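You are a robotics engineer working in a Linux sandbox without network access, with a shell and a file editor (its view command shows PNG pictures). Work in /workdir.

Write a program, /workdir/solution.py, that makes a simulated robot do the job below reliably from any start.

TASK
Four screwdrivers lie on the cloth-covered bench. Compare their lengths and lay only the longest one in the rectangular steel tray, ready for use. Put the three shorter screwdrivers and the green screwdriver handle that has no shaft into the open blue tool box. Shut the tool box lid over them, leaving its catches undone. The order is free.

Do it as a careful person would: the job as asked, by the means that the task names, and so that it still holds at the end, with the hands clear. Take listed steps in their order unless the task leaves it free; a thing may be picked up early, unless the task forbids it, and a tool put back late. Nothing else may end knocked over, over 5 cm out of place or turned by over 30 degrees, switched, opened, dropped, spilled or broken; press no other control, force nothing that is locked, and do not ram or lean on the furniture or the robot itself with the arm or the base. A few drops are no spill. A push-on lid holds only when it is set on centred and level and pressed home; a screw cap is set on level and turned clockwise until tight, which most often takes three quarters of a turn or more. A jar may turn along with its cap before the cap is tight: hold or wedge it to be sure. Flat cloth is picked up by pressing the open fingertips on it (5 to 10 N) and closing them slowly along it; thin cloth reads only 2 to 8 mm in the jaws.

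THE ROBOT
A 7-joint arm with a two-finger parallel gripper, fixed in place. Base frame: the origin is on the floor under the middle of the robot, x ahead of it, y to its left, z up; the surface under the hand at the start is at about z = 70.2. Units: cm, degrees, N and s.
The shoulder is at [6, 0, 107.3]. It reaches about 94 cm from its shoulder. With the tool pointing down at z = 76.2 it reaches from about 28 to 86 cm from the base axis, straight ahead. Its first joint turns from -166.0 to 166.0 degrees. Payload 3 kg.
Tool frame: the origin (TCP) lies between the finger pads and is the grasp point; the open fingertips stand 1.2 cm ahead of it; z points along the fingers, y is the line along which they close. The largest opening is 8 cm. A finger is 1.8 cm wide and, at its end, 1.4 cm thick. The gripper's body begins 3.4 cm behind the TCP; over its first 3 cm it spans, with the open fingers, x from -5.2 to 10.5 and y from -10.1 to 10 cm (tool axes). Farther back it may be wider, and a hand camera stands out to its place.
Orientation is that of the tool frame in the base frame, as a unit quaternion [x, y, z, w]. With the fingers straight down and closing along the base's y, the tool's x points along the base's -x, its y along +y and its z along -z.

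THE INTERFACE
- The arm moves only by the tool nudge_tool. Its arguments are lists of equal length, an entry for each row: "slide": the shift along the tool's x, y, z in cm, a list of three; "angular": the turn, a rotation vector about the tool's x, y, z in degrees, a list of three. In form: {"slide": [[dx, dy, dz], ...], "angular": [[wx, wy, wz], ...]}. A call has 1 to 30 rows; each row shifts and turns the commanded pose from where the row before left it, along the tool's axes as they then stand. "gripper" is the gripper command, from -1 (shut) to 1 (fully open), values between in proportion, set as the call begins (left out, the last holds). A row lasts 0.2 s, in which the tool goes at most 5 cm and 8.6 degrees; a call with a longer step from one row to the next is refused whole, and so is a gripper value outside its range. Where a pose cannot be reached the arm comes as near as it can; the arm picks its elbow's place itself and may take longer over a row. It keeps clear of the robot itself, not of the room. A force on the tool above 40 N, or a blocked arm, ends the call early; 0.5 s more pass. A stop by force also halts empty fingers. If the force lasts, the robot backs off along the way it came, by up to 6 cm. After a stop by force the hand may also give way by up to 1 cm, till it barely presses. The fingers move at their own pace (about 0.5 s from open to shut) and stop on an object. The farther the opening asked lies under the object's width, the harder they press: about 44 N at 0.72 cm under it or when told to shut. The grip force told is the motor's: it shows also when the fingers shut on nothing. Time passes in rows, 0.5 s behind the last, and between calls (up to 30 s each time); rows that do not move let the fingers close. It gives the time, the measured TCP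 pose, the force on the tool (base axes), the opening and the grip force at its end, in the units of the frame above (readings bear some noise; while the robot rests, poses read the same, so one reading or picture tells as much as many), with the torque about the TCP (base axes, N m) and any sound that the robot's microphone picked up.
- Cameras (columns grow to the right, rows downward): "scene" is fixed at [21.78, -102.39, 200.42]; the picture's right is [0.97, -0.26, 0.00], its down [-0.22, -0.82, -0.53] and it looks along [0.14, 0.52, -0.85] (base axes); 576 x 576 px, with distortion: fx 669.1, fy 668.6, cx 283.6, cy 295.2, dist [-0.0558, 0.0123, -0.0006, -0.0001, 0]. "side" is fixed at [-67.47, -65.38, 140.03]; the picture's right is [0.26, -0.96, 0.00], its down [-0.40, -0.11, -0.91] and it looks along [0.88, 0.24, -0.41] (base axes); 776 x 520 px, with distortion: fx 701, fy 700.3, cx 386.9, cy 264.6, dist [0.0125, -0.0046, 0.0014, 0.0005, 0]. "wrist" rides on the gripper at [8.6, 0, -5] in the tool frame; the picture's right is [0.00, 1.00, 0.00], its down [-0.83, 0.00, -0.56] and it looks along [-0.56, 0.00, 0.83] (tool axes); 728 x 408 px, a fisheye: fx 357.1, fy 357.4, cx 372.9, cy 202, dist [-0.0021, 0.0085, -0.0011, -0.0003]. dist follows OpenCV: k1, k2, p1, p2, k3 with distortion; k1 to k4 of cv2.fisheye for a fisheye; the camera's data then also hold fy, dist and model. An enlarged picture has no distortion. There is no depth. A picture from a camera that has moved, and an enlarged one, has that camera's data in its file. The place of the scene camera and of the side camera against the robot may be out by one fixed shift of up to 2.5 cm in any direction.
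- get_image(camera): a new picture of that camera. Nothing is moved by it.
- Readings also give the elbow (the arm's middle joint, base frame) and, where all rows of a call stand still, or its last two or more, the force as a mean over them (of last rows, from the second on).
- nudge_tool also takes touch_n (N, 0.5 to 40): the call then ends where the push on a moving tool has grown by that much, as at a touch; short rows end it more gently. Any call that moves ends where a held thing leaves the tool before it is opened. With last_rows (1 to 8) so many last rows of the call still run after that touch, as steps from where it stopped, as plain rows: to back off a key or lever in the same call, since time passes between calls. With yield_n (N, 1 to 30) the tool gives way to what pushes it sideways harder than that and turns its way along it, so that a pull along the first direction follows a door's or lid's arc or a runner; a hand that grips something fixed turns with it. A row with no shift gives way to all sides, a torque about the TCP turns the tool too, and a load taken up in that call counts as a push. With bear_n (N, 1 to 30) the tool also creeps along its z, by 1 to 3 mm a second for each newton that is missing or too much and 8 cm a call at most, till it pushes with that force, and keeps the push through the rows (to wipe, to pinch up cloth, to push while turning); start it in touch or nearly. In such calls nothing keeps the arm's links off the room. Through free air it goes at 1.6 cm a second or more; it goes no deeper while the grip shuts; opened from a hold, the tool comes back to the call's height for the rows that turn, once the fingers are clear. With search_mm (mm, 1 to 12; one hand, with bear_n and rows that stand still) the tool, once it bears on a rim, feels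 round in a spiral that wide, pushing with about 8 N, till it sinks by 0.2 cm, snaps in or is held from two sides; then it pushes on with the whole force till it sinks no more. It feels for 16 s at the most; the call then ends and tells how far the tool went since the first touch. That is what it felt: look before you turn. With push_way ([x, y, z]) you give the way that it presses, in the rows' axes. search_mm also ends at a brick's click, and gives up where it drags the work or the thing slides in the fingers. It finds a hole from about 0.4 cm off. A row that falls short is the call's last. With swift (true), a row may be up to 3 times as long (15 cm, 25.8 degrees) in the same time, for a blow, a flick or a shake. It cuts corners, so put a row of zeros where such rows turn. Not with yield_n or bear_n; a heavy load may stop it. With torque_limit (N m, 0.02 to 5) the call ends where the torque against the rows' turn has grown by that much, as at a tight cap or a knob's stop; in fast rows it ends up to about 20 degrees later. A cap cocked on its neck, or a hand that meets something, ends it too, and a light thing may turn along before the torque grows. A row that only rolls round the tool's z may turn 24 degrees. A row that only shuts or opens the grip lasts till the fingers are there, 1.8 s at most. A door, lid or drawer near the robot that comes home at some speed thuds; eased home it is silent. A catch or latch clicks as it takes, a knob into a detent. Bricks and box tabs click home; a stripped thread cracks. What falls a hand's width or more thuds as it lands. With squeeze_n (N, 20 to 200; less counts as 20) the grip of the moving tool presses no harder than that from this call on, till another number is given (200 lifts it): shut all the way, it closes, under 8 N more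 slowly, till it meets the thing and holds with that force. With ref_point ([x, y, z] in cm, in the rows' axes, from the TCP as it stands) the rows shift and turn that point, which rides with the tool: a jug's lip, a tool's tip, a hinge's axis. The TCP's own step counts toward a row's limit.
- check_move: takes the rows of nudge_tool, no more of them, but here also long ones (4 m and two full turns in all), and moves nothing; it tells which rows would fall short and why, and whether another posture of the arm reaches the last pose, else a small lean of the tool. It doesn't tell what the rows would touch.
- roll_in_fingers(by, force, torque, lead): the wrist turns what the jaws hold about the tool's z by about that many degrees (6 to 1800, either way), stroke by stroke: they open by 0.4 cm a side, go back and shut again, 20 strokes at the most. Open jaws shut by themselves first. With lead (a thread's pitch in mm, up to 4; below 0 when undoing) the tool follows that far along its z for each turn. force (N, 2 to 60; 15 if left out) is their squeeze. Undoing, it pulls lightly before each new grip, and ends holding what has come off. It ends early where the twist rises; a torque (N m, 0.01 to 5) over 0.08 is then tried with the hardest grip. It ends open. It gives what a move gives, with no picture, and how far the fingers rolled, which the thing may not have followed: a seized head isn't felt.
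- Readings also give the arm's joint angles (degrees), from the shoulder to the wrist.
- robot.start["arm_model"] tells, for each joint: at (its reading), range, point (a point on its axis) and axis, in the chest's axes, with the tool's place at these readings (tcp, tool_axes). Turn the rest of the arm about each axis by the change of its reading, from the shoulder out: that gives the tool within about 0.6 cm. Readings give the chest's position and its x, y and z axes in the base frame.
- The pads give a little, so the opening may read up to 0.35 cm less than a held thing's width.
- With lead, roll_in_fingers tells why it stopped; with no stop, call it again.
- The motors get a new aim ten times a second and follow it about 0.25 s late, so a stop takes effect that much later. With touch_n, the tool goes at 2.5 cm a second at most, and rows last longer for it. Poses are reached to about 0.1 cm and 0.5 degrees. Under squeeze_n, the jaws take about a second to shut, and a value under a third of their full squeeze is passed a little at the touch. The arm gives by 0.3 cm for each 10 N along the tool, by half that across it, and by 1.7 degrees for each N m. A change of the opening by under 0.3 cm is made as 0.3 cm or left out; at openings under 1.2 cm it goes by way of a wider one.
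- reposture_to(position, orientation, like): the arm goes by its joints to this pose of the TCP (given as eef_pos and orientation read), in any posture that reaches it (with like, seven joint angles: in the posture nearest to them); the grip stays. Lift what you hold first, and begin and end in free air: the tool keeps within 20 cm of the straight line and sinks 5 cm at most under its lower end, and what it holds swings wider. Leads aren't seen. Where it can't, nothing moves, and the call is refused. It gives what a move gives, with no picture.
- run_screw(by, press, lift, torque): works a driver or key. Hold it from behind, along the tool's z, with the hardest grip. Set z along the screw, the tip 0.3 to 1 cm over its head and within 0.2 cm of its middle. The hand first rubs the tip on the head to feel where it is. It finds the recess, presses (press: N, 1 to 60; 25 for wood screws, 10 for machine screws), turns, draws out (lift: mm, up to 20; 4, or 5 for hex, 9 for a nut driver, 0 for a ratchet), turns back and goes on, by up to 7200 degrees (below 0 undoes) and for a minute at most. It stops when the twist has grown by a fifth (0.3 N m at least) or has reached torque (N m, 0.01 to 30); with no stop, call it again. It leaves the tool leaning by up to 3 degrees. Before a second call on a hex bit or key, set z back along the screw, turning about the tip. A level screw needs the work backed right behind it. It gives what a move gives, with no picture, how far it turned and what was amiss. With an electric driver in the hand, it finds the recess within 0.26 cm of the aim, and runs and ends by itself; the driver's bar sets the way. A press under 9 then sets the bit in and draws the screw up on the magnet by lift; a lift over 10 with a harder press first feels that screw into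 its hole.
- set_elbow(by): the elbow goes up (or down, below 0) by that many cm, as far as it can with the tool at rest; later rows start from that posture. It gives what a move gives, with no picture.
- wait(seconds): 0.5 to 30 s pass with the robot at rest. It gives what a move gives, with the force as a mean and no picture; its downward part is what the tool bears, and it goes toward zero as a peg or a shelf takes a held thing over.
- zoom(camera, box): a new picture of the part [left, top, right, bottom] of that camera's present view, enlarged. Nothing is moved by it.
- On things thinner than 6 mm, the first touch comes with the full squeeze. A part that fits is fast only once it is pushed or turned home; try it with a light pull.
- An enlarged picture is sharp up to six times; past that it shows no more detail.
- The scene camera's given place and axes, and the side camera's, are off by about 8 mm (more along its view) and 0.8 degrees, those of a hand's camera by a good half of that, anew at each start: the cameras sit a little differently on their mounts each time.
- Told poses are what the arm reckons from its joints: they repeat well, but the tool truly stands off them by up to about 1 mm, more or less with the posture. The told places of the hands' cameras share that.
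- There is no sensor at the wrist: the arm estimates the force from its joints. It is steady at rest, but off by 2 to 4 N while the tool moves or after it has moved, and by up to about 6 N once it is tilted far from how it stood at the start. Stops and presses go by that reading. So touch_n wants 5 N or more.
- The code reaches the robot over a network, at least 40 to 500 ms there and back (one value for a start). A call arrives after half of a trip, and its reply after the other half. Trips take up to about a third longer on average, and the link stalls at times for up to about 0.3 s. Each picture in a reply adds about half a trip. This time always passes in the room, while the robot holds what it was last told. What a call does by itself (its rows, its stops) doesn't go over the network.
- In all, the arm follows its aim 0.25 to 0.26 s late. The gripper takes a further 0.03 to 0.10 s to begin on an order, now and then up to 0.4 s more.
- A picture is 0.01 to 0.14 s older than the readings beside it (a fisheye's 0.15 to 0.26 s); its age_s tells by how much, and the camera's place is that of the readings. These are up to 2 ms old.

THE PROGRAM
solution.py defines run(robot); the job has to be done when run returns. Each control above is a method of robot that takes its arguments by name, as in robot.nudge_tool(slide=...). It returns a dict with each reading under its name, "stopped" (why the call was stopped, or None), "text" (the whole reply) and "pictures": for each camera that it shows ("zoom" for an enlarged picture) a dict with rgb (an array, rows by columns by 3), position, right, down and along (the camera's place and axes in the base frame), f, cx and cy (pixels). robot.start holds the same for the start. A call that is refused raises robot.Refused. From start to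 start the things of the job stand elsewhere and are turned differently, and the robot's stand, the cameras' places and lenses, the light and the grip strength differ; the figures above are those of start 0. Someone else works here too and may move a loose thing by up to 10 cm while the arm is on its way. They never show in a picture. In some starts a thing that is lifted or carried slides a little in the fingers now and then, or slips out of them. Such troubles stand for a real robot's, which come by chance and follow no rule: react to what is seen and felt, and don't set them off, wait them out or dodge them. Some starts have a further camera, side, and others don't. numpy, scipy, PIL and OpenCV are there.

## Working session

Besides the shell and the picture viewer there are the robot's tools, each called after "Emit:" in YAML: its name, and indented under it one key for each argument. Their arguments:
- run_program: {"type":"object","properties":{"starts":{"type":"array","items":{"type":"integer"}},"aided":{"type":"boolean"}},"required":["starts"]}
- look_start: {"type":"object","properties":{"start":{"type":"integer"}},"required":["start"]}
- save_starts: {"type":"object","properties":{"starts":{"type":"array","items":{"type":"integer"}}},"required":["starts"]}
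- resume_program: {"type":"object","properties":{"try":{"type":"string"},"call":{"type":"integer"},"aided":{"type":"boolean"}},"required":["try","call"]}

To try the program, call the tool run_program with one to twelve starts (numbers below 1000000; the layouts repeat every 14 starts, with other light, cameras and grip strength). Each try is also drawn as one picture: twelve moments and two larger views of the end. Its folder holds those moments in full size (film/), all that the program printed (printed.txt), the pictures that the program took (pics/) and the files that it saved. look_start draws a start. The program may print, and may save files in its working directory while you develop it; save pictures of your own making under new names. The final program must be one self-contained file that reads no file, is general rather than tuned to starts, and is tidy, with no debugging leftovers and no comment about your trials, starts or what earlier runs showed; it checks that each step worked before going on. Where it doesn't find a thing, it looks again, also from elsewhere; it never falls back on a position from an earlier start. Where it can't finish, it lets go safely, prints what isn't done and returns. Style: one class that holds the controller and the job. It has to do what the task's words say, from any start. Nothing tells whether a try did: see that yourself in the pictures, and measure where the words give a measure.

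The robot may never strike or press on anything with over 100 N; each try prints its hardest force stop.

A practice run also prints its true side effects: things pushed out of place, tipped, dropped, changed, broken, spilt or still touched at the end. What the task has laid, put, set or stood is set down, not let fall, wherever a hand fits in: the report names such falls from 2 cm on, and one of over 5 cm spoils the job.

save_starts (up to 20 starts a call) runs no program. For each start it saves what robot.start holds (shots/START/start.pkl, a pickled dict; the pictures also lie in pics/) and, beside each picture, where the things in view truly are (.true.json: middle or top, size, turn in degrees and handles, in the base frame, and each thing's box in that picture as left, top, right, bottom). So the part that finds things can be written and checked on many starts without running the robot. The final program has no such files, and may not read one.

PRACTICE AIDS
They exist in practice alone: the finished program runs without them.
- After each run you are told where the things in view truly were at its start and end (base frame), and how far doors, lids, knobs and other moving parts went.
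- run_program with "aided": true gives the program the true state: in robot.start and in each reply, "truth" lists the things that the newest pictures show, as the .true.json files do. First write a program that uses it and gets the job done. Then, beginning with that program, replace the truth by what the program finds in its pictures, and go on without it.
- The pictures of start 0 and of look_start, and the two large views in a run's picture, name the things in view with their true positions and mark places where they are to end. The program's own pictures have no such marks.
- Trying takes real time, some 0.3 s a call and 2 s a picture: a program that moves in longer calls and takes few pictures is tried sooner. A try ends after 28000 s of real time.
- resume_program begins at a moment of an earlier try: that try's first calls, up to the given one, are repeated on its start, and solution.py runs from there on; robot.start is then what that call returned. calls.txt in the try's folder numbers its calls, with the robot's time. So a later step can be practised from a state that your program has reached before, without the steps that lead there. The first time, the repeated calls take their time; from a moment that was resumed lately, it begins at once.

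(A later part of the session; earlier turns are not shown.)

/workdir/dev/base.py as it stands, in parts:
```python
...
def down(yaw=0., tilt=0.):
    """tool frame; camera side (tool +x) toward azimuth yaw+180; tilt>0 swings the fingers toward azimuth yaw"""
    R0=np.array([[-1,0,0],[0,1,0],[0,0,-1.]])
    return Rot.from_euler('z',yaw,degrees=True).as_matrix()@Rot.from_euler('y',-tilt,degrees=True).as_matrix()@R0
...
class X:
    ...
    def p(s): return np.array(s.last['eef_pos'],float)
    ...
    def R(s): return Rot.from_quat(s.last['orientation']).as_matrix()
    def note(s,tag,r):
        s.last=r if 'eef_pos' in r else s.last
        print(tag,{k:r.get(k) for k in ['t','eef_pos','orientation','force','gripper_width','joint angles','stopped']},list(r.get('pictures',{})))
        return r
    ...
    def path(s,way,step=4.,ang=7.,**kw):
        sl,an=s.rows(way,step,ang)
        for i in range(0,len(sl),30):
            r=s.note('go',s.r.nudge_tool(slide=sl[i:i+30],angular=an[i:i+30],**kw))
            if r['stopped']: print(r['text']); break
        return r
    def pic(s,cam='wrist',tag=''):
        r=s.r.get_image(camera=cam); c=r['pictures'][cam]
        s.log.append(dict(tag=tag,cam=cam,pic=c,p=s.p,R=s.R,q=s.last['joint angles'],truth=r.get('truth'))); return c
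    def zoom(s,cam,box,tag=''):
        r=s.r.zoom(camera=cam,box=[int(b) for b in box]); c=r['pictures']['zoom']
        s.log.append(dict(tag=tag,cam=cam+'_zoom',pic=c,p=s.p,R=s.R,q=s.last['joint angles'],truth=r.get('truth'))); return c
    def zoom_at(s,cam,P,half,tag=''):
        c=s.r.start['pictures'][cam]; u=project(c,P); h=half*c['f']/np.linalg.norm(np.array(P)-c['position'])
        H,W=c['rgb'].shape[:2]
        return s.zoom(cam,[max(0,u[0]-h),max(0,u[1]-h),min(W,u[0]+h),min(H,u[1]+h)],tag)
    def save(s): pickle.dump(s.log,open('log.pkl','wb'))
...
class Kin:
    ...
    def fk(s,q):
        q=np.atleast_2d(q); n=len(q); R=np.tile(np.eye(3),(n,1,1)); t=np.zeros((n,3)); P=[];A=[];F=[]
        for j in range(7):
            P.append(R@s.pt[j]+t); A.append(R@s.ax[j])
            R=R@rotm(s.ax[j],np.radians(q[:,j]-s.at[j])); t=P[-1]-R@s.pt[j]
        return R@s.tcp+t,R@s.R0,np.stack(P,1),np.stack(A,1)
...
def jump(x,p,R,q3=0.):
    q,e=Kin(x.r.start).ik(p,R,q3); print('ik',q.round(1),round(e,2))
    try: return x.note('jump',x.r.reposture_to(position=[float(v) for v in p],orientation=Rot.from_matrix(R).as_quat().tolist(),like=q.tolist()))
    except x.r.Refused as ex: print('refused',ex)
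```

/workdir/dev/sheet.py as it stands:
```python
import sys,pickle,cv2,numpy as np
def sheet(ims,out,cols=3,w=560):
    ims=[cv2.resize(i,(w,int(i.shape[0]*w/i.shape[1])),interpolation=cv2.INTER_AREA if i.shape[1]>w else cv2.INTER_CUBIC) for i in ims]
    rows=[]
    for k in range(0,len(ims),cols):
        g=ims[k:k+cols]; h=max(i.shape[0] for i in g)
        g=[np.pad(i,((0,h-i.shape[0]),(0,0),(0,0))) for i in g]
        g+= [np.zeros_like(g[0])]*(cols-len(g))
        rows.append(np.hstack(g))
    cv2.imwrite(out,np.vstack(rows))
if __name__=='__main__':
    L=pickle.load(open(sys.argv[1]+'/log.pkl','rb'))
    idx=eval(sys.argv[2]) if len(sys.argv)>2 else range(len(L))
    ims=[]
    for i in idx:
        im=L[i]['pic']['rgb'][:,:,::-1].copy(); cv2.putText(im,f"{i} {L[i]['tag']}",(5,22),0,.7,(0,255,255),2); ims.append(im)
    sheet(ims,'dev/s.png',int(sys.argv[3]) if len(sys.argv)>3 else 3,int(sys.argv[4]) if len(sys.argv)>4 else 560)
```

View /workdir/dev/s1.png

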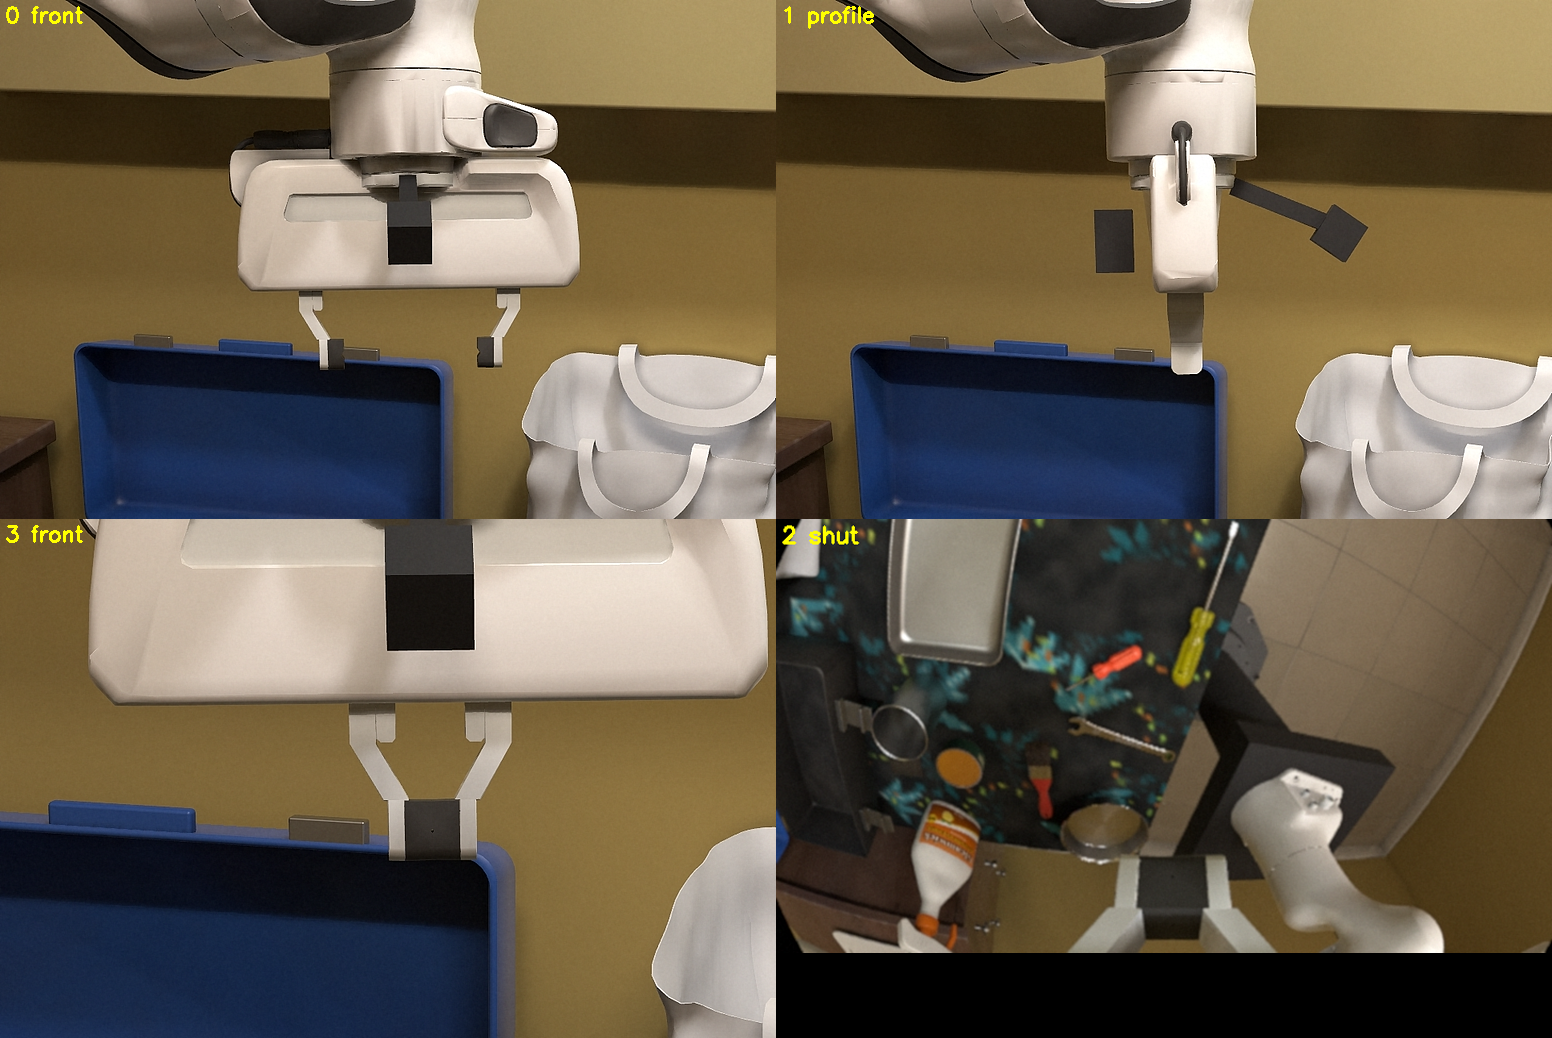

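View /workdir/dev/s2.png

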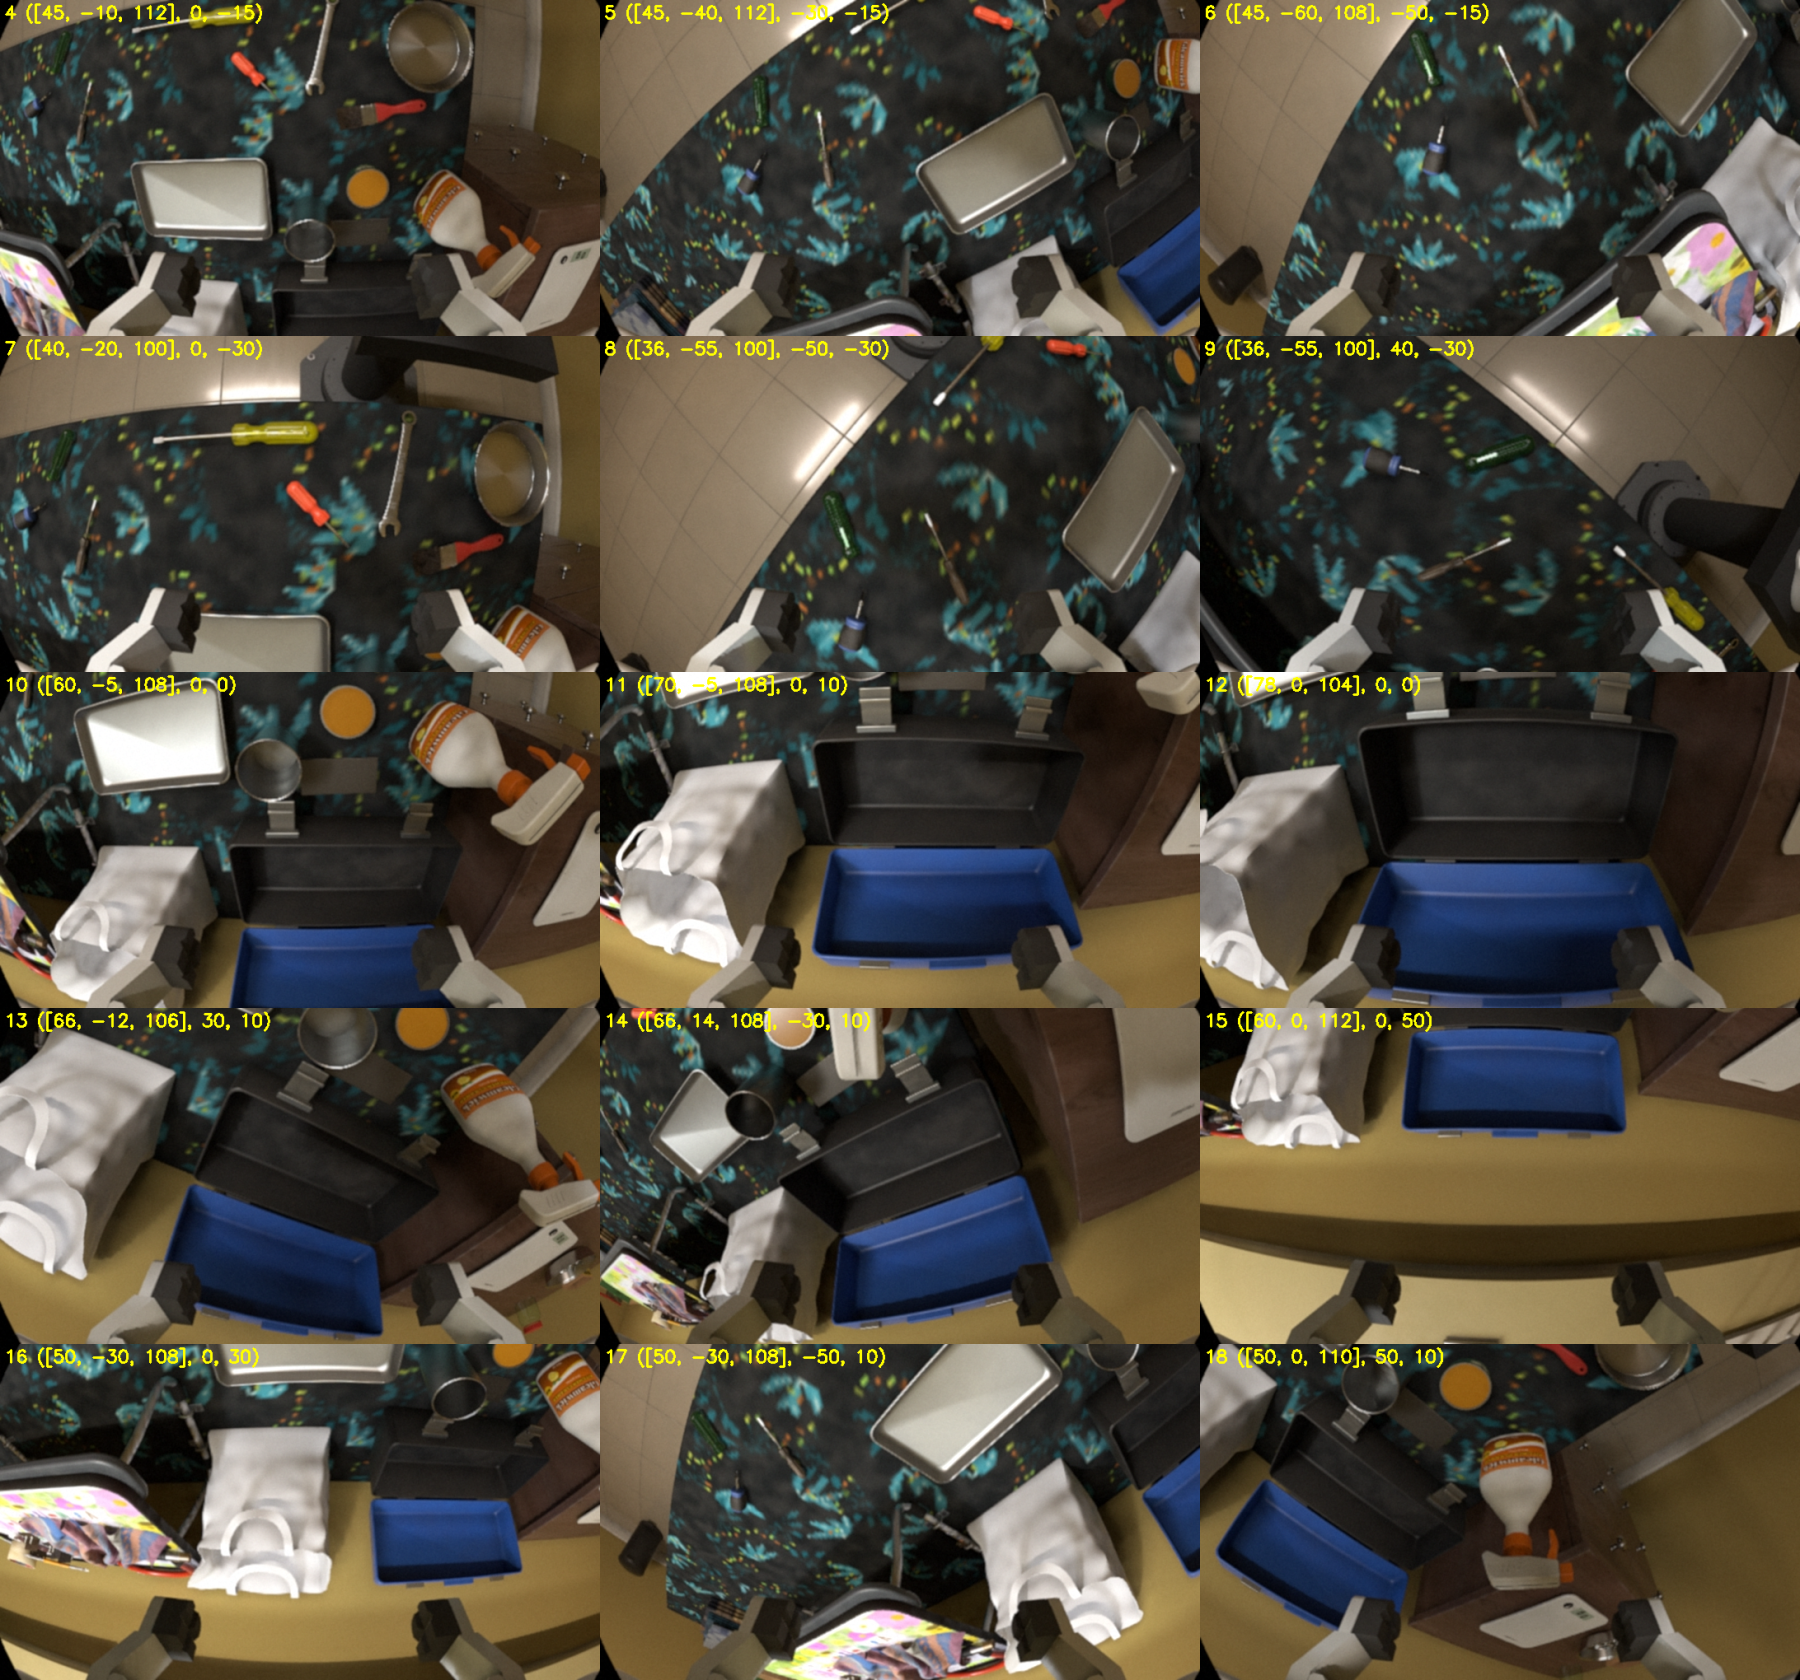

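View /workdir/dev/s.png

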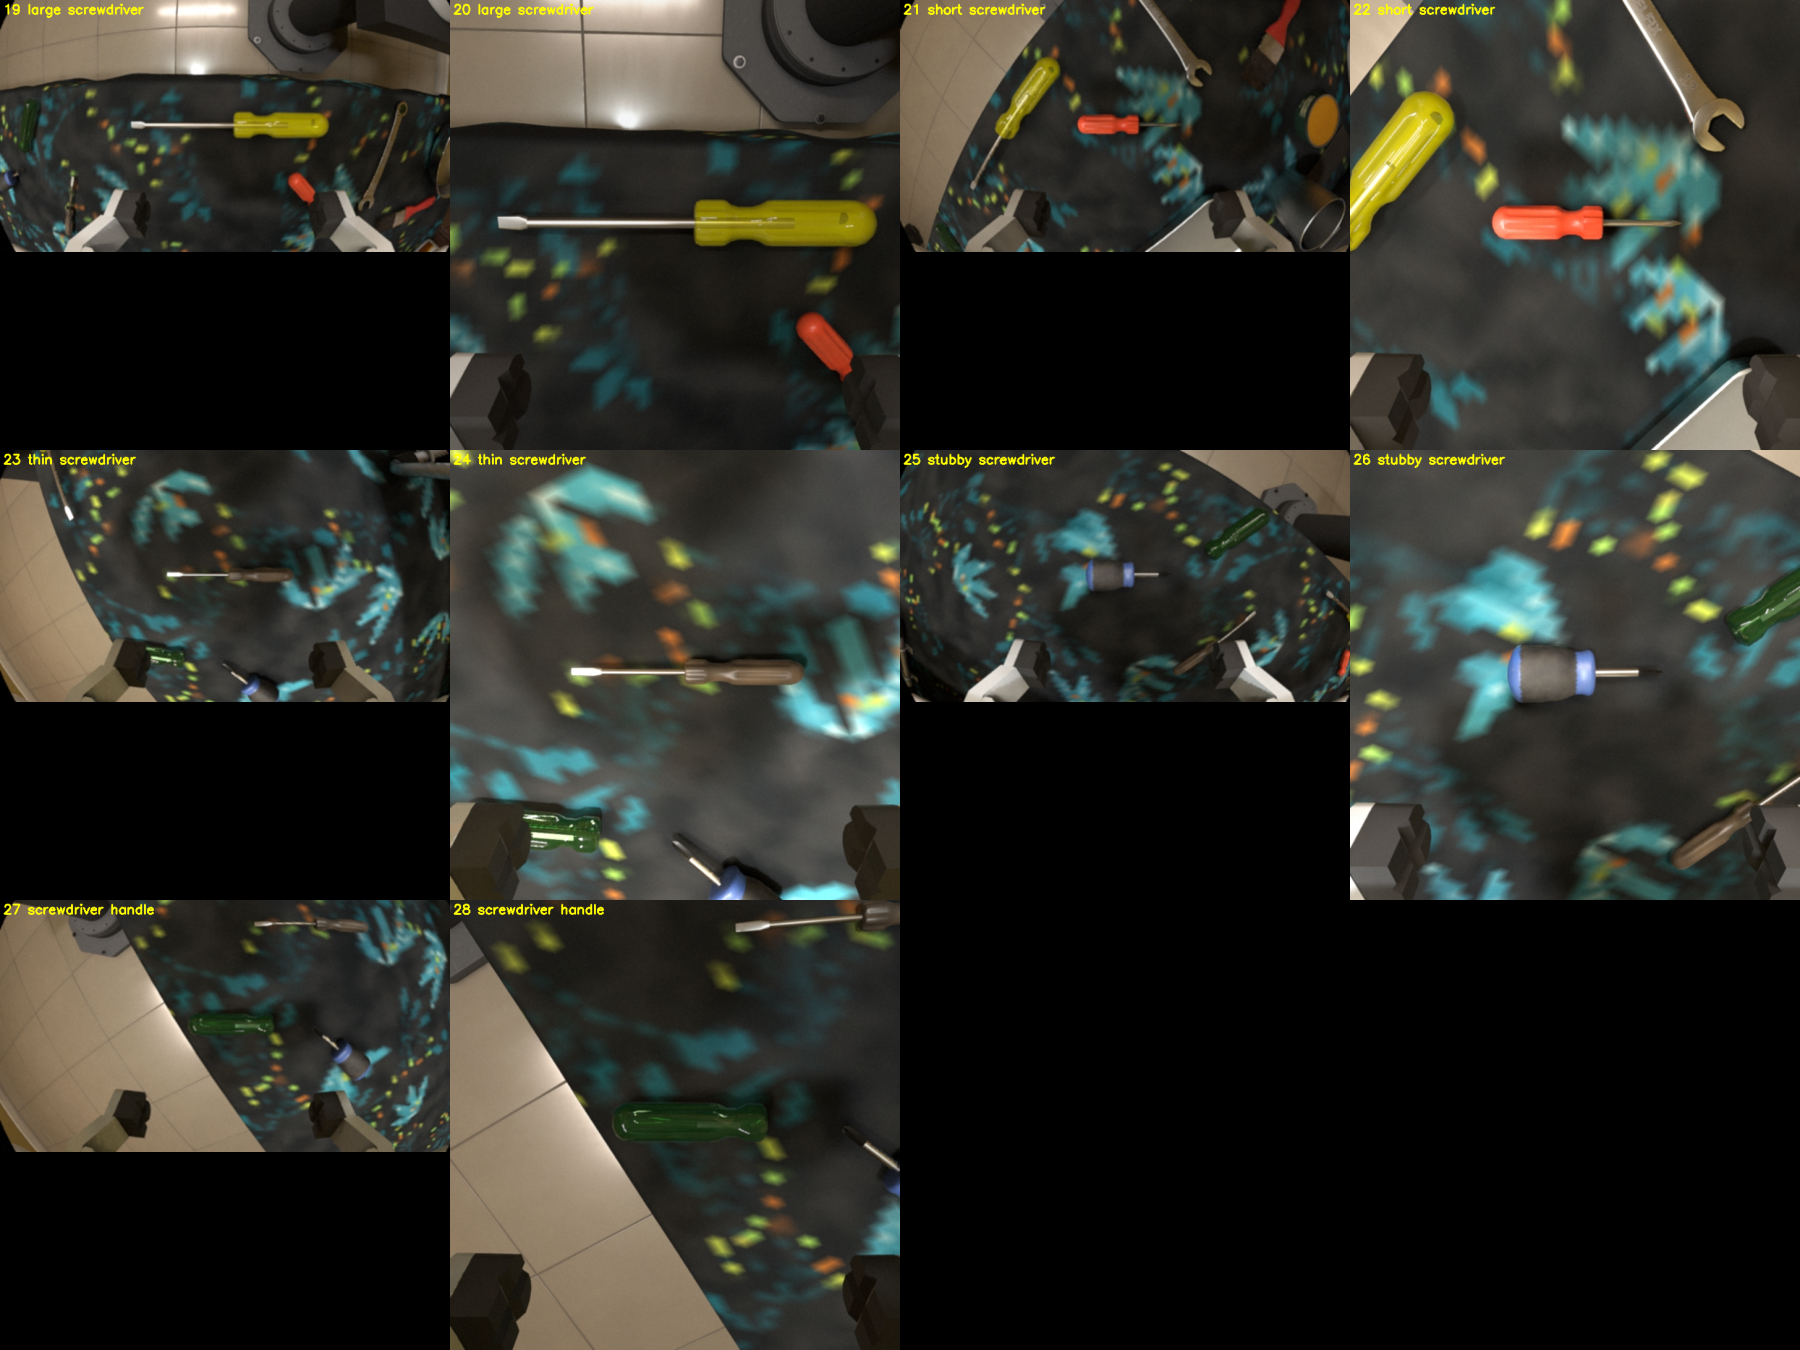

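```bash
cd /workdir
cat > dev/calib.py <<'E'
import sys; sys.path.insert(0,'/workdir/dev')
from base import *
from scipy.optimize import least_squares
class View:
    def __init__(s,pic,fix=None):
        s.pic=pic; s.rgb=pic['rgb']; s.p0=np.array(pic['position'],float)
        s.R0=Rot.from_matrix(np.array([pic['right'],pic['down'],pic['along']]).T).as_matrix()
        s.f=np.array([pic['f'],pic.get('fy',pic['f'])]); s.c=np.array([pic['cx'],pic['cy']]); s.d=pic.get('dist'); s.model=pic.get('model')
        s.adjust(np.zeros(6) if fix is None else fix)
    def adjust(s,fix):
        s.p=s.p0+s.R0@fix[:3]; s.R=s.R0@Rot.from_rotvec(np.radians(fix[3:6])).as_matrix(); return s
    def project(s,P):
        return project(dict(s.pic,position=s.p,right=s.R[:,0],down=s.R[:,1],along=s.R[:,2]),P)
    def local(s,uv):
        a=(np.asarray(uv,float)-s.c)/s.f
        if s.model=='fisheye':
            r=np.linalg.norm(a,axis=-1,keepdims=True)+1e-12; t=r.copy(); d=s.d
            for _ in range(6): t2=t*t; t=r/(1+t2*(d[0]+t2*(d[1]+t2*(d[2]+t2*d[3]))))
            return np.concatenate([a/r*np.sin(t),np.cos(t)],-1)
        if s.d is not None:
            a=cv2.undistortPoints(a.reshape(-1,1,2),np.eye(3),np.array(s.d)).reshape(a.shape)
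        v=np.concatenate([a,np.ones_like(a[...,:1])],-1); return v/np.linalg.norm(v,axis=-1,keepdims=True)
    def ray(s,uv): return s.local(uv)@s.R.T
    def hit(s,uv,z):
        r=s.ray(uv); return s.p+r*((z-s.p[2])/r[...,2:])
    def ortho(s,x0,x1,y0,y1,z,res):
        X,Y=np.meshgrid(np.arange(x0,x1,res),np.arange(y0,y1,res),indexing='ij')
        P=np.stack([X,Y,np.full_like(X,z)],-1); uv=s.project(P).astype(np.float32)
        H,W=s.rgb.shape[:2]; ok=(uv[...,0]>0)&(uv[...,0]<W-1)&(uv[...,1]>0)&(uv[...,1]<H-1)&((P-s.p)@s.R[:,2]>0)
        return cv2.remap(s.rgb,uv[...,0],uv[...,1],cv2.INTER_LINEAR),ok,uv
def calibrate(views,z=70.2,verbose=True):
    res=.2; x0,x1,y0,y1=10,80,-90,30; fix=np.zeros(7)
    for rnd,(rad) in enumerate([12,4]):
        O=[]
        for v in views:
            im,ok,uv=v.adjust(fix).ortho(x0,x1,y0,y1,z+fix[6],res)
            X,Y=np.meshgrid(np.arange(x0,x1,res),np.arange(y0,y1,res),indexing='ij')
            ok&=np.hypot(X-v.p[0],Y-v.p[1])<1.2*(v.p[2]-z)
            ok&=uv[...,1]<300
            g=cv2.GaussianBlur(im[...,1].astype(np.float32),(0,0),1.0)
            O.append((g,cv2.erode(ok.astype(np.uint8),np.ones((2*(rad+12)+1,)*2,np.uint8),borderValue=0),uv))
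        M=[]
        for i in range(len(views)):
            pts=cv2.goodFeaturesToTrack(O[i][0],120,.02,12,mask=O[i][1],blockSize=7)
            if pts is None: continue
            for j in range(i+1,len(views)):
                for c,r in pts[:,0].astype(int):
                    if not O[j][1][r,c]: continue
                    T=O[i][0][r-12:r+13,c-12:c+13]; S=O[j][0][r-12-rad:r+13+rad,c-12-rad:c+13+rad]
                    m=cv2.matchTemplate(S,T,cv2.TM_CCOEFF_NORMED); a,b=np.unravel_index(m.argmax(),m.shape)
                    if m[a,b]<.93 or min(a,b)==0 or max(a,b)==2*rad: continue
                    da=.5*(m[a-1,b]-m[a+1,b])/(m[a-1,b]-2*m[a,b]+m[a+1,b]); db=.5*(m[a,b-1]-m[a,b+1])/(m[a,b-1]-2*m[a,b]+m[a,b+1])
                    A=np.array([x0+r*res,y0+c*res,z+fix[6]]); B=A+[(a-rad+da)*res,(b-rad+db)*res,0]
                    M.append((i,j,(A-views[i].p)@views[i].R,(B-views[j].p)@views[j].R))
        I=np.array([m[0] for m in M]);J=np.array([m[1] for m in M]);A=np.array([m[2] for m in M]);B=np.array([m[3] for m in M])
        P0=np.array([v.p0 for v in views]);R0=np.array([v.R0 for v in views])
        def resid(f):
            P=P0+R0@f[:3]; R=R0@Rot.from_rotvec(np.radians(f[3:6])).as_matrix()
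            def h(I,A):
                r=np.einsum('nij,nj->ni',R[I],A); return (P[I]+r*((z+f[6]-P[I,2])/r[:,2])[:,None])[:,:2]
            return np.r_[(h(I,A)-h(J,B)).ravel(),f*[.1,.1,.1,.1,.1,.1,.1]]
        r0=resid(fix); fix=least_squares(resid,fix,loss='soft_l1',f_scale=.1).x; fix=least_squares(resid,fix,loss='cauchy',f_scale=.08).x
        if verbose: print(len(M),'before',np.median(abs(r0)).round(3),'after',np.median(abs(resid(fix))).round(3),fix.round(2))
    for v in views: v.adjust(fix)
    return fix
def tri(obs):
    A=np.zeros((3,3));b=np.zeros(3)
    for v,uv in obs:
        r=v.ray(np.array(uv,float)); M=np.eye(3)-np.outer(r,r); A+=M; b+=M@v.p
    P=np.linalg.solve(A,b); return P.round(2),[np.linalg.norm(v.project(P)-uv).round(1) for v,uv in obs]
if __name__=='__main__':
    L=pickle.load(open('runs/003_start0/log.pkl','rb'))
    for idx in ([4,5,6,7,8,9,17,19,21,23,25,27],[4,5,6,7,9],[4,5,6]):
        t=time.time(); calibrate([View(L[i]['pic']) for i in idx]); print(time.time()-t)
    print({k:v for k,v in L[20]['pic'].items() if k!='rgb'},L[20]['pic']['rgb'].shape); print({k:v for k,v in L[19]['pic'].items() if k!='rgb'})
    for l in L[4:8]:
        v=View(l['pic']); print((l['R'].T@(v.p0-l['p'])).round(2),(l['R'].T@v.R0[:,2]).round(3))
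E
python3 dev/calib.py
```

```text
723 before 0.139 after 0.055 [ 0.02  0.05  0.05  0.08  0.3  -0.35  0.09]
906 before 0.049 after 0.049 [ 0.02  0.05  0.08  0.08  0.29 -0.34  0.07]
1.6458649635314941
249 before 0.125 after 0.039 [ 0.09  0.14  0.34  0.34  0.25 -0.38 -0.24]
298 before 0.042 after 0.041 [ 0.08  0.12  0.3   0.28  0.24 -0.38 -0.19]
0.6894485950469971
104 before 0.105 after 0.035 [ 0.86  0.24 -0.14  0.07  0.42 -1.01 -0.15]
113 before 0.031 after 0.031 [ 0.86  0.32 -0.16  0.09  0.41 -1.   -0.14]
0.36693501472473145
{'position': array([ 23.34, -29.93,  94.94]), 'right': array([-0.0144,  0.9999,  0.0011]), 'down': array([0.9701, 0.0138, 0.2422]), 'along': array([ 0.2422,  0.0045, -0.9702]), 'f': 639.3, 'cx': 385.4, 'cy': 359.6, 'age_s': 0.19} (728, 728, 3)
{'position': array([ 23.33, -29.94,  94.93]), 'right': array([-0.0143,  0.9999,  0.001 ]), 'down': array([0.9701, 0.0136, 0.2423]), 'along': array([ 0.2422,  0.0044, -0.9702]), 'f': 357.1, 'cx': 372.9, 'cy': 202.0, 'fy': 357.4, 'dist': array([-0.0021,  0.0085, -0.0011, -0.0003]), 'model': 'fisheye', 'age_s': 0.173}
[ 8.64  0.05 -5.12] [-0.563  0.001  0.827]
[ 8.68  0.05 -5.1 ] [-0.562 -0.001  0.827]
[ 8.58  0.06 -5.15] [-0.562 -0.001  0.827]
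[ 8.68  0.06 -5.14] [-0.561  0.     0.828]
```

```bash
cd /workdir; cat > dev/meas.py <<'E'
from calib import *
from sheet import sheet
def plane(v,o,a,b,ra,rb,res=.05,gain=1.,tick=1,lab=2):
    A,B=np.meshgrid(np.arange(*ra,res),np.arange(*rb,res))
    P=np.array(o)+A[...,None]*np.array(a)+B[...,None]*np.array(b); uv=v.project(P).astype(np.float32)
    im=cv2.remap(v.rgb,uv[...,0],uv[...,1],cv2.INTER_CUBIC)[:,:,::-1]
    im=(255*(im/255.)**(1/gain)).astype(np.uint8).copy()
    for t in range(int(np.ceil(ra[0])),int(ra[1])+1,tick):
        for u in range(int(np.ceil(rb[0])),int(rb[1])+1,tick):
            cv2.circle(im,(int(round((t-ra[0])/res)),int(round((u-rb[0])/res))),0 if (t%5 or u%5) else 2,(0,255,255),-1)
    for t in range(int(np.ceil(ra[0])),int(ra[1])+1):
        if t%lab==0: cv2.putText(im,str(t),(int((t-ra[0])/res)-8,12),0,.35,(0,255,0),1)
    for u in range(int(np.ceil(rb[0])),int(rb[1])+1):
        if u%lab==0: cv2.putText(im,str(u),(0,int((u-rb[0])/res)+4),0,.35,(0,255,0),1)
    return im
if __name__=='__main__':
    L=pickle.load(open('runs/003_start0/log.pkl','rb')); fix=np.array([.02,.05,.08,.08,.29,-.34])
    V=[View(l['pic'],fix) for l in L]
    a=np.radians(92.6); u=np.array([-np.cos(a),0,np.sin(a)])
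    ims=[plane(V[12],[84,1.4,79.6],[0,1,0],[1,0,0],(-21,21),(-16,11),gain=1.8),plane(V[14],[84,1.4,79.6],[0,1,0],[1,0,0],(-21,21),(-16,11),gain=1.8),
         plane(V[15],[93.1,1.4,79.6],[0,1,0],u,(-21,21),(-2,22),gain=1.3),plane(V[11],[93.1,1.4,79.6],[0,1,0],u,(-21,21),(-2,22),gain=1.3)]
    sheet(ims,'dev/s.png',2,840)
E
python3 dev/meas.py
```

```text
(no output)
```

View /workdir/dev/s.png

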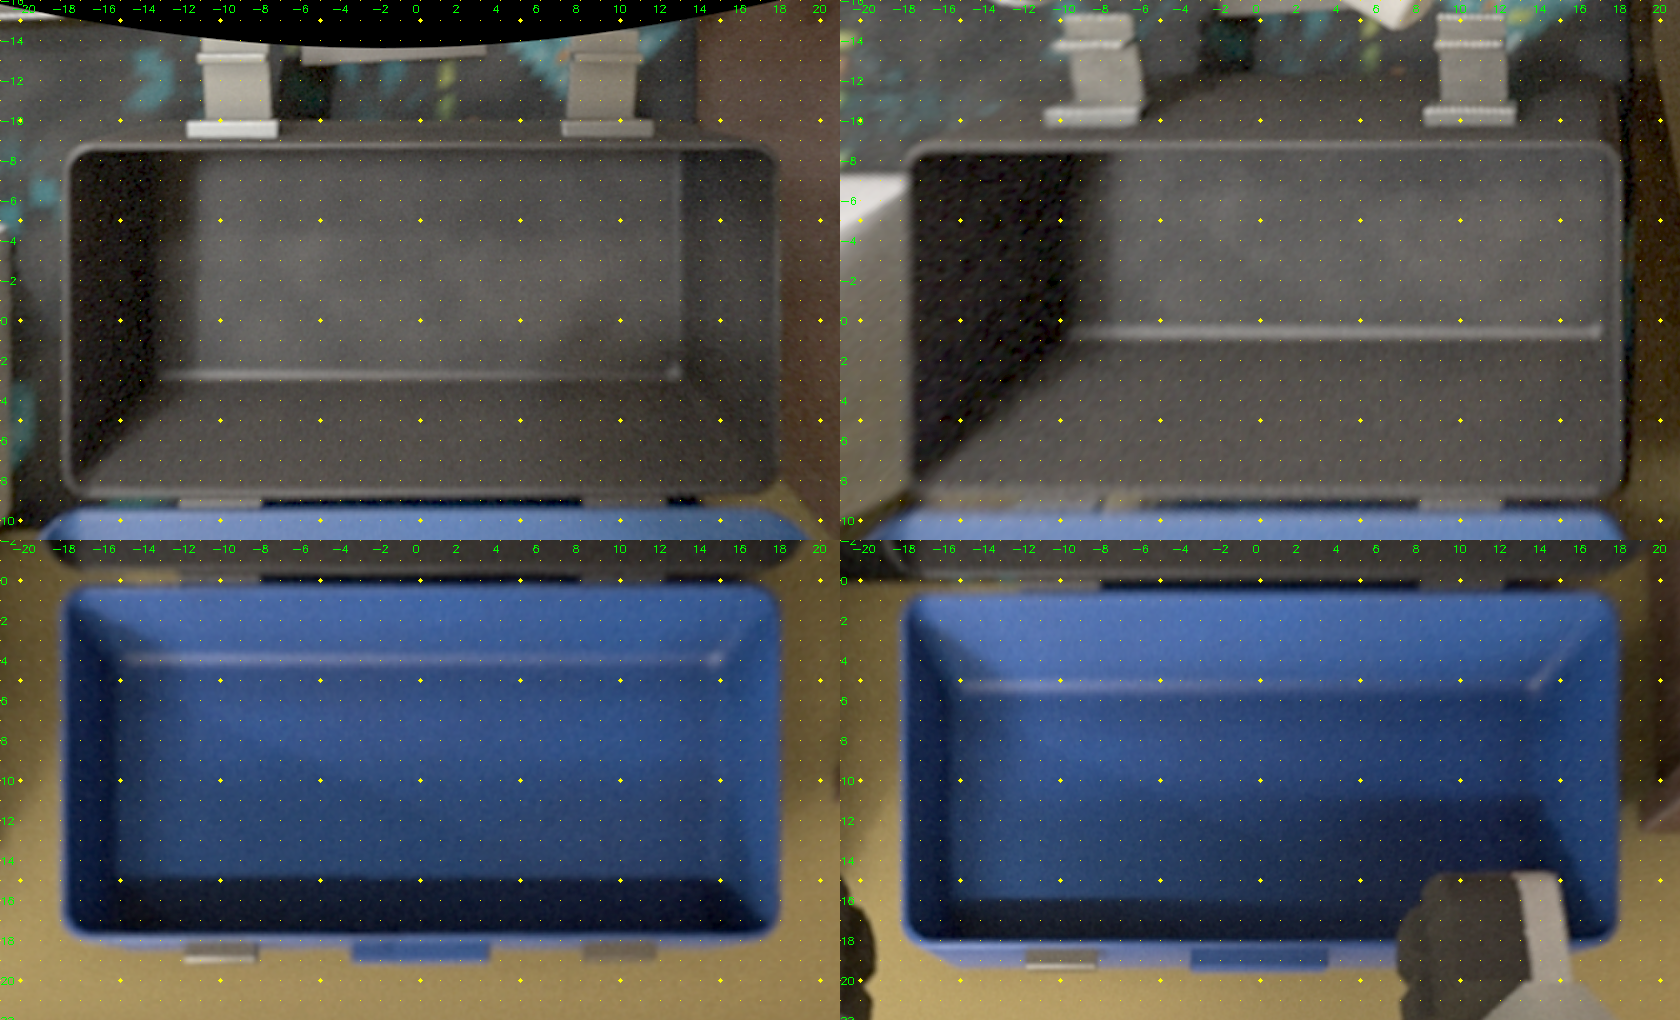

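```bash
cd /workdir; cat > dev/e3.py <<'E'
def jq(x,q):
    p,R,P,A=Kin(x.r.start).fk(np.array(q,float))
    try: x.note('jq',x.r.reposture_to(position=p[0].tolist(),orientation=Rot.from_matrix(R[0]).as_quat().tolist(),like=list(map(float,q))))
    except x.r.Refused as ex: print('refused',ex)
    x.r.wait(seconds=.5)
    return P[0]
def run(robot):
    x=X(robot)
    for q5 in (0,-90,90):
        for a in (-50,-75):
            P=jq(x,[a,10,0,88,q5,90,0])
        x.zoom_at('side',P[5]+[0,6,0],24,'q5=%d'%q5)
    jump(x,[42,-30,112],down(0))
    for p,yaw,t in [([45,-10,112],0,-15),([45,-40,112],-30,-15),([45,-60,108],-50,-15),([40,-20,100],0,-30),([36,-55,100],40,-30)]:
        jump(x,p,down(yaw,t)); robot.wait(seconds=.5); x.pic(tag='cal')
    jump(x,[42,-30,112],down(0))
    for p,yaw,t in [([60,-15,135],0,30),([65,-15,108],0,50),([80,-18,106],70,10),([80,20,106],-70,10),([82,0,104],0,20)]:
        jump(x,p,down(yaw,t)); robot.wait(seconds=.5); x.pic(tag=str((p,yaw,t))); x.zoom('wrist',[114,0,614,408],'z')
    x.zoom('wrist',[0,0,728,408],'z')
    x.save()
E
cat dev/base.py dev/e3.py > solution.py
```

```text
(no output)
```

Emit:
run_program:
  starts: [0]

```text
start 0: the program ran to its end; ended at 69 s after 53 calls; force stops 0; side effects: none; picture: runs/004_start0/film.png
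truly, at the start (base frame, cm): large screwdriver middle [29.1, -29.9, 71.5], turned -89.0 degrees; tool tray top [61.0, -30.1, 70.6], turned -88.0 degrees; thin screwdriver middle [43.9, -55.8, 70.9], turned 155.0 degrees; toolbox top [84.0, 1.4, 70.6], turned -90.0 degrees; short screwdriver middle [39.6, -18.2, 71.1], turned 43.0 degrees; stubby screwdriver middle [39.9, -70.4, 71.8], turned 115.0 degrees; screwdriver handle middle [29.9, -61.0, 71.3], turned -30.0 degrees; tool box lid middle [97.7, 1.4, 88.8], turned to 92.6 degrees (shut 0.0, open 105.0); spray bottle trigger middle [56.8, 16.2, 92.7], turned to -0.0 degrees (shut 0.0, open 20.0)
truly, at the end (base frame, cm): large screwdriver middle [29.1, -29.9, 71.5], turned -89.0 degrees; tool tray top [61.0, -30.1, 70.6], turned -88.0 degrees; thin screwdriver middle [43.9, -55.8, 70.9], turned 155.0 degrees; toolbox top [84.0, 1.4, 70.6], turned -90.0 degrees; short screwdriver middle [39.6, -18.2, 71.1], turned 43.0 degrees; stubby screwdriver middle [39.9, -70.4, 71.8], turned 115.0 degrees; screwdriver handle middle [29.9, -61.0, 71.3], turned -30.0 degrees; tool box lid middle [97.7, 1.4, 88.8], turned to 92.6 degrees (shut 0.0, open 105.0); tool box right catch middle [72.5, -8.6, 76.7], turned to 80.0 degrees (shut 0.0, open 80.0); tool box middle [83.9, 1.4, 75.0], turned -90.0 degrees; tool box left catch middle [72.5, 11.4, 76.7], turned to 80.0 degrees (shut 0.0, open 80.0); spray bottle trigger middle [56.8, 16.2, 92.7], turned to -0.0 degrees (shut 0.0, open 20.0); spray bottle middle [60.0, 14.4, 83.7], turned -30.0 degrees; steel plate middle [68.5, -0.1, 70.4], turned -87.0 degrees; steel tumbler middle [64.0, -9.6, 75.2], turned -90.0 degrees; grease tin middle [58.0, 0.4, 71.6], turned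 -80.0 degrees
truly, parts that move: tool box lid turns from 0 (shut) to 105 (open) degrees: 92.6 at the start, 92.6 to 92.6 on the way, 92.6 at the end; spray bottle trigger turns from 0 (shut) to 20 (open) degrees: -0 at the start, -0 to -0 on the way, -0 at the end; tool box right catch turns from 0 (shut) to 80 (open) degrees: 80 at the start, 80 to 80 on the way, 80 at the end; bulb switch rocker turns from -7 (shut) to 7 (open) degrees: 7 at the start, 7 to 7 on the way, 7 at the end; tool box left catch turns from 0 (shut) to 80 (open) degrees: 80 at the start, 80 to 80 on the way, 80 at the end; kitchen scale tare button slides from 0 (shut) to 2 (open) mm: -0 at the start, -0 to -0 on the way, -0 at the end; top right chest drawer slides from 0 (shut) to 343 (open) mm: 0 at the start, 0 to 0 on the way, 0 at the end
4  56.8   0.   26.8  -1.8 111.1  -6.9] 0.12
jump {'t': 36.0, 'eef_pos': [44.86, -59.9, 107.95], 'orientation': [0.419, 0.899, 0.054, -0.118], 'force': [0.6, 2.5, 2.0], 'gripper_width': 7.99, 'joint angles': [-55.2, 56.5, -4.1, 27.4, 1.4, 111.0, -7.6], 'stopped': None} []
ik [-24.7  -4.6   0.  133.  -12.3  79.5 -19.4] 0.0
jump {'t': 41.0, 'eef_pos': [40.0, -20.03, 100.04], 'orientation': [0.0, 0.966, -0.001, -0.258], 'force': [2.2, 1.5, 1.2], 'gripper_width': 7.99, 'joint angles': [-29.7, -4.7, 5.0, 133.1, -12.0, 79.3, -19.6], 'stopped': None} []
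ik [-54.5  17.2   0.  108.8 -36.3  57.3 -73.5] 0.0
jump {'t': 44.4, 'eef_pos': [36.0, -55.07, 99.99], 'orientation': [-0.328, 0.909, -0.086, -0.242], 'force': [1.7, 0.8, 2.4], 'gripper_width': 7.99, 'joint angles': [-52.8, 17.4, -1.9, 108.5, -35.4, 57.3, -74.0], 'stopped': None} []
ik [-39.8 -15.6   0.  128.4  -0.   67.2 -39.8] 0.0
jump {'t': 47.3, 'eef_pos': [42.02, -29.99, 112.02], 'orientation': [-0.002, 1.0, -0.002, 0.002], 'force': [1.1, 1.6, 1.8], 'gripper_width': 7.99, 'joint angles': [-43.8, -15.8, 3.7, 128.5, 1.0, 67.0, -40.8], 'stopped': None} []
ik [-18.1 -14.4   0.  103.5  10.1  62.5 -20.5] 0.0
jump {'t': 48.8, 'eef_pos': [60.05, -14.98, 135.01], 'orientation': [-0.001, 0.966, -0.003, 0.259], 'force': [0.5, -0.1, 1.8], 'gripper_width': 7.99, 'joint angles': [-17.7, -14.4, -0.2, 103.5, 9.7, 62.4, -20.4], 'stopped': None} []
ik [ -8.2   0.2   0.  129.2  81.5   6.4 -86.8] 0.0
jump {'t': 52.7, 'eef_pos': [65.0, -15.04, 107.95], 'orientation': [-0.001, 0.906, 0.003, 0.423], 'force': [-0.7, 1.3, 1.4], 'gripper_width': 7.99, 'joint angles': [-4.3, 0.1, -4.1, 129.2, 81.6, 6.8, -87.0], 'stopped': None} []
ik [-16.2  43.7   0.   55.7  10.1  80.1 -87.9] 0.0
jump {'t': 57.0, 'eef_pos': [80.01, -18.04, 106.0], 'orientation': [-0.57, 0.817, 0.05, 0.071], 'force': [1.0, 1.5, 1.2], 'gripper_width': 7.99, 'joint angles': [-16.1, 43.8, -0.2, 55.6, 10.3, 80.1, -87.8], 'stopped': None} []
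ik [ 17.7  46.    0.   51.7 -10.1  82.   89. ] 0.0
jump {'t': 63.4, 'eef_pos': [79.97, 19.95, 106.0], 'orientation': [0.57, 0.817, -0.048, 0.073], 'force': [0.8, 0.4, 1.0], 'gripper_width': 7.99, 'joint angles': [18.2, 45.4, -1.1, 52.7, -9.3, 81.2, 88.7], 'stopped': None} []
ik [ 0.  29.5  0.  87.9 -0.  42.7  0. ] 0.0
jump {'t': 67.7, 'eef_pos': [81.95, -0.04, 104.01], 'orientation': [0.001, 0.985, 0.001, 0.173], 'force': [0.8, 0.1, 2.2], 'gripper_width': 7.99, 'joint angles': [-1.0, 29.5, 1.2, 87.9, -0.7, 42.7, 0.4], 'stopped': None} []
```

```bash
cd /workdir; cat > dev/m4.py <<'E'
from calib import *
from sheet import sheet
L=pickle.load(open('runs/004_start0/log.pkl','rb')); st=pickle.load(open('shots/0/start.pkl','rb')); K=Kin(st)
fix=calibrate([View(l['pic']) for l in L if l['tag']=='cal'])
ims=[]
for l in L[:3]:
    v=View(l['pic']); im=l['pic']['rgb'][:,:,::-1].copy(); p,R,P,A=K.fk(np.array(l['q'])); print(l['q'],p[0].round(2),l['p'])
    for Q in [p[0],P[0,5],P[0,6]]+[P[0,5]-A[0,4]*d for d in (5,10,15,20,25)]:
        cv2.circle(im,tuple(v.project(Q).round().astype(int)),3,(0,0,255),-1)
    print(v.f[0]/np.linalg.norm(P[0,5]-v.p),'px/cm',im.shape)
    ims.append(im)
for i in (9,11,13,15,17,18):
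    im=L[i]['pic']['rgb'][:,:,::-1].copy(); cv2.putText(im,str(i),(5,22),0,.7,(0,255,255),2); ims.append(im); print(i,im.shape,L[i]['pic']['f'],L[i]['pic']['cx'],L[i]['pic']['cy'])
sheet(ims[:3],'dev/s1.png',2,776); sheet(ims[3:],'dev/s.png',3,600)
E
python3 dev/m4.py
```

```text
233 before 0.16 after 0.021 [ 0.02 -0.04  0.35  0.03  0.31 -0.33 -0.16]
270 before 0.017 after 0.016 [-0.   -0.03  0.4   0.05  0.32 -0.32 -0.2 ]
[-72.8, 10.2, -2.4, 87.7, 0.3, 90.2, -0.5] [ 21.21 -56.68 118.12] [ 21.21 -56.68 118.08]
16.38073087389817 px/cm (519, 776, 3)
[-71.9, 10.0, -3.5, 88.1, -89.4, 89.5, 0.0] [  1.96 -64.78 138.51] [  1.91 -64.78 138.54]
16.394863254376112 px/cm (519, 776, 3)
[-73.2, 10.1, -2.0, 87.9, 90.2, 90.3, -0.1] [ 41.97 -54.06 138.54] [ 42.01 -54.01 138.61]
16.390525469932953 px/cm (519, 776, 3)
9 (728, 728, 3) 370.7 383.3 360.0
11 (728, 728, 3) 370.7 383.3 360.0
13 (728, 728, 3) 370.7 383.3 360.0
15 (728, 728, 3) 370.7 383.3 360.0
17 (728, 728, 3) 370.7 383.3 360.0
18 (728, 728, 3) 169.7 363.9 363.9
```

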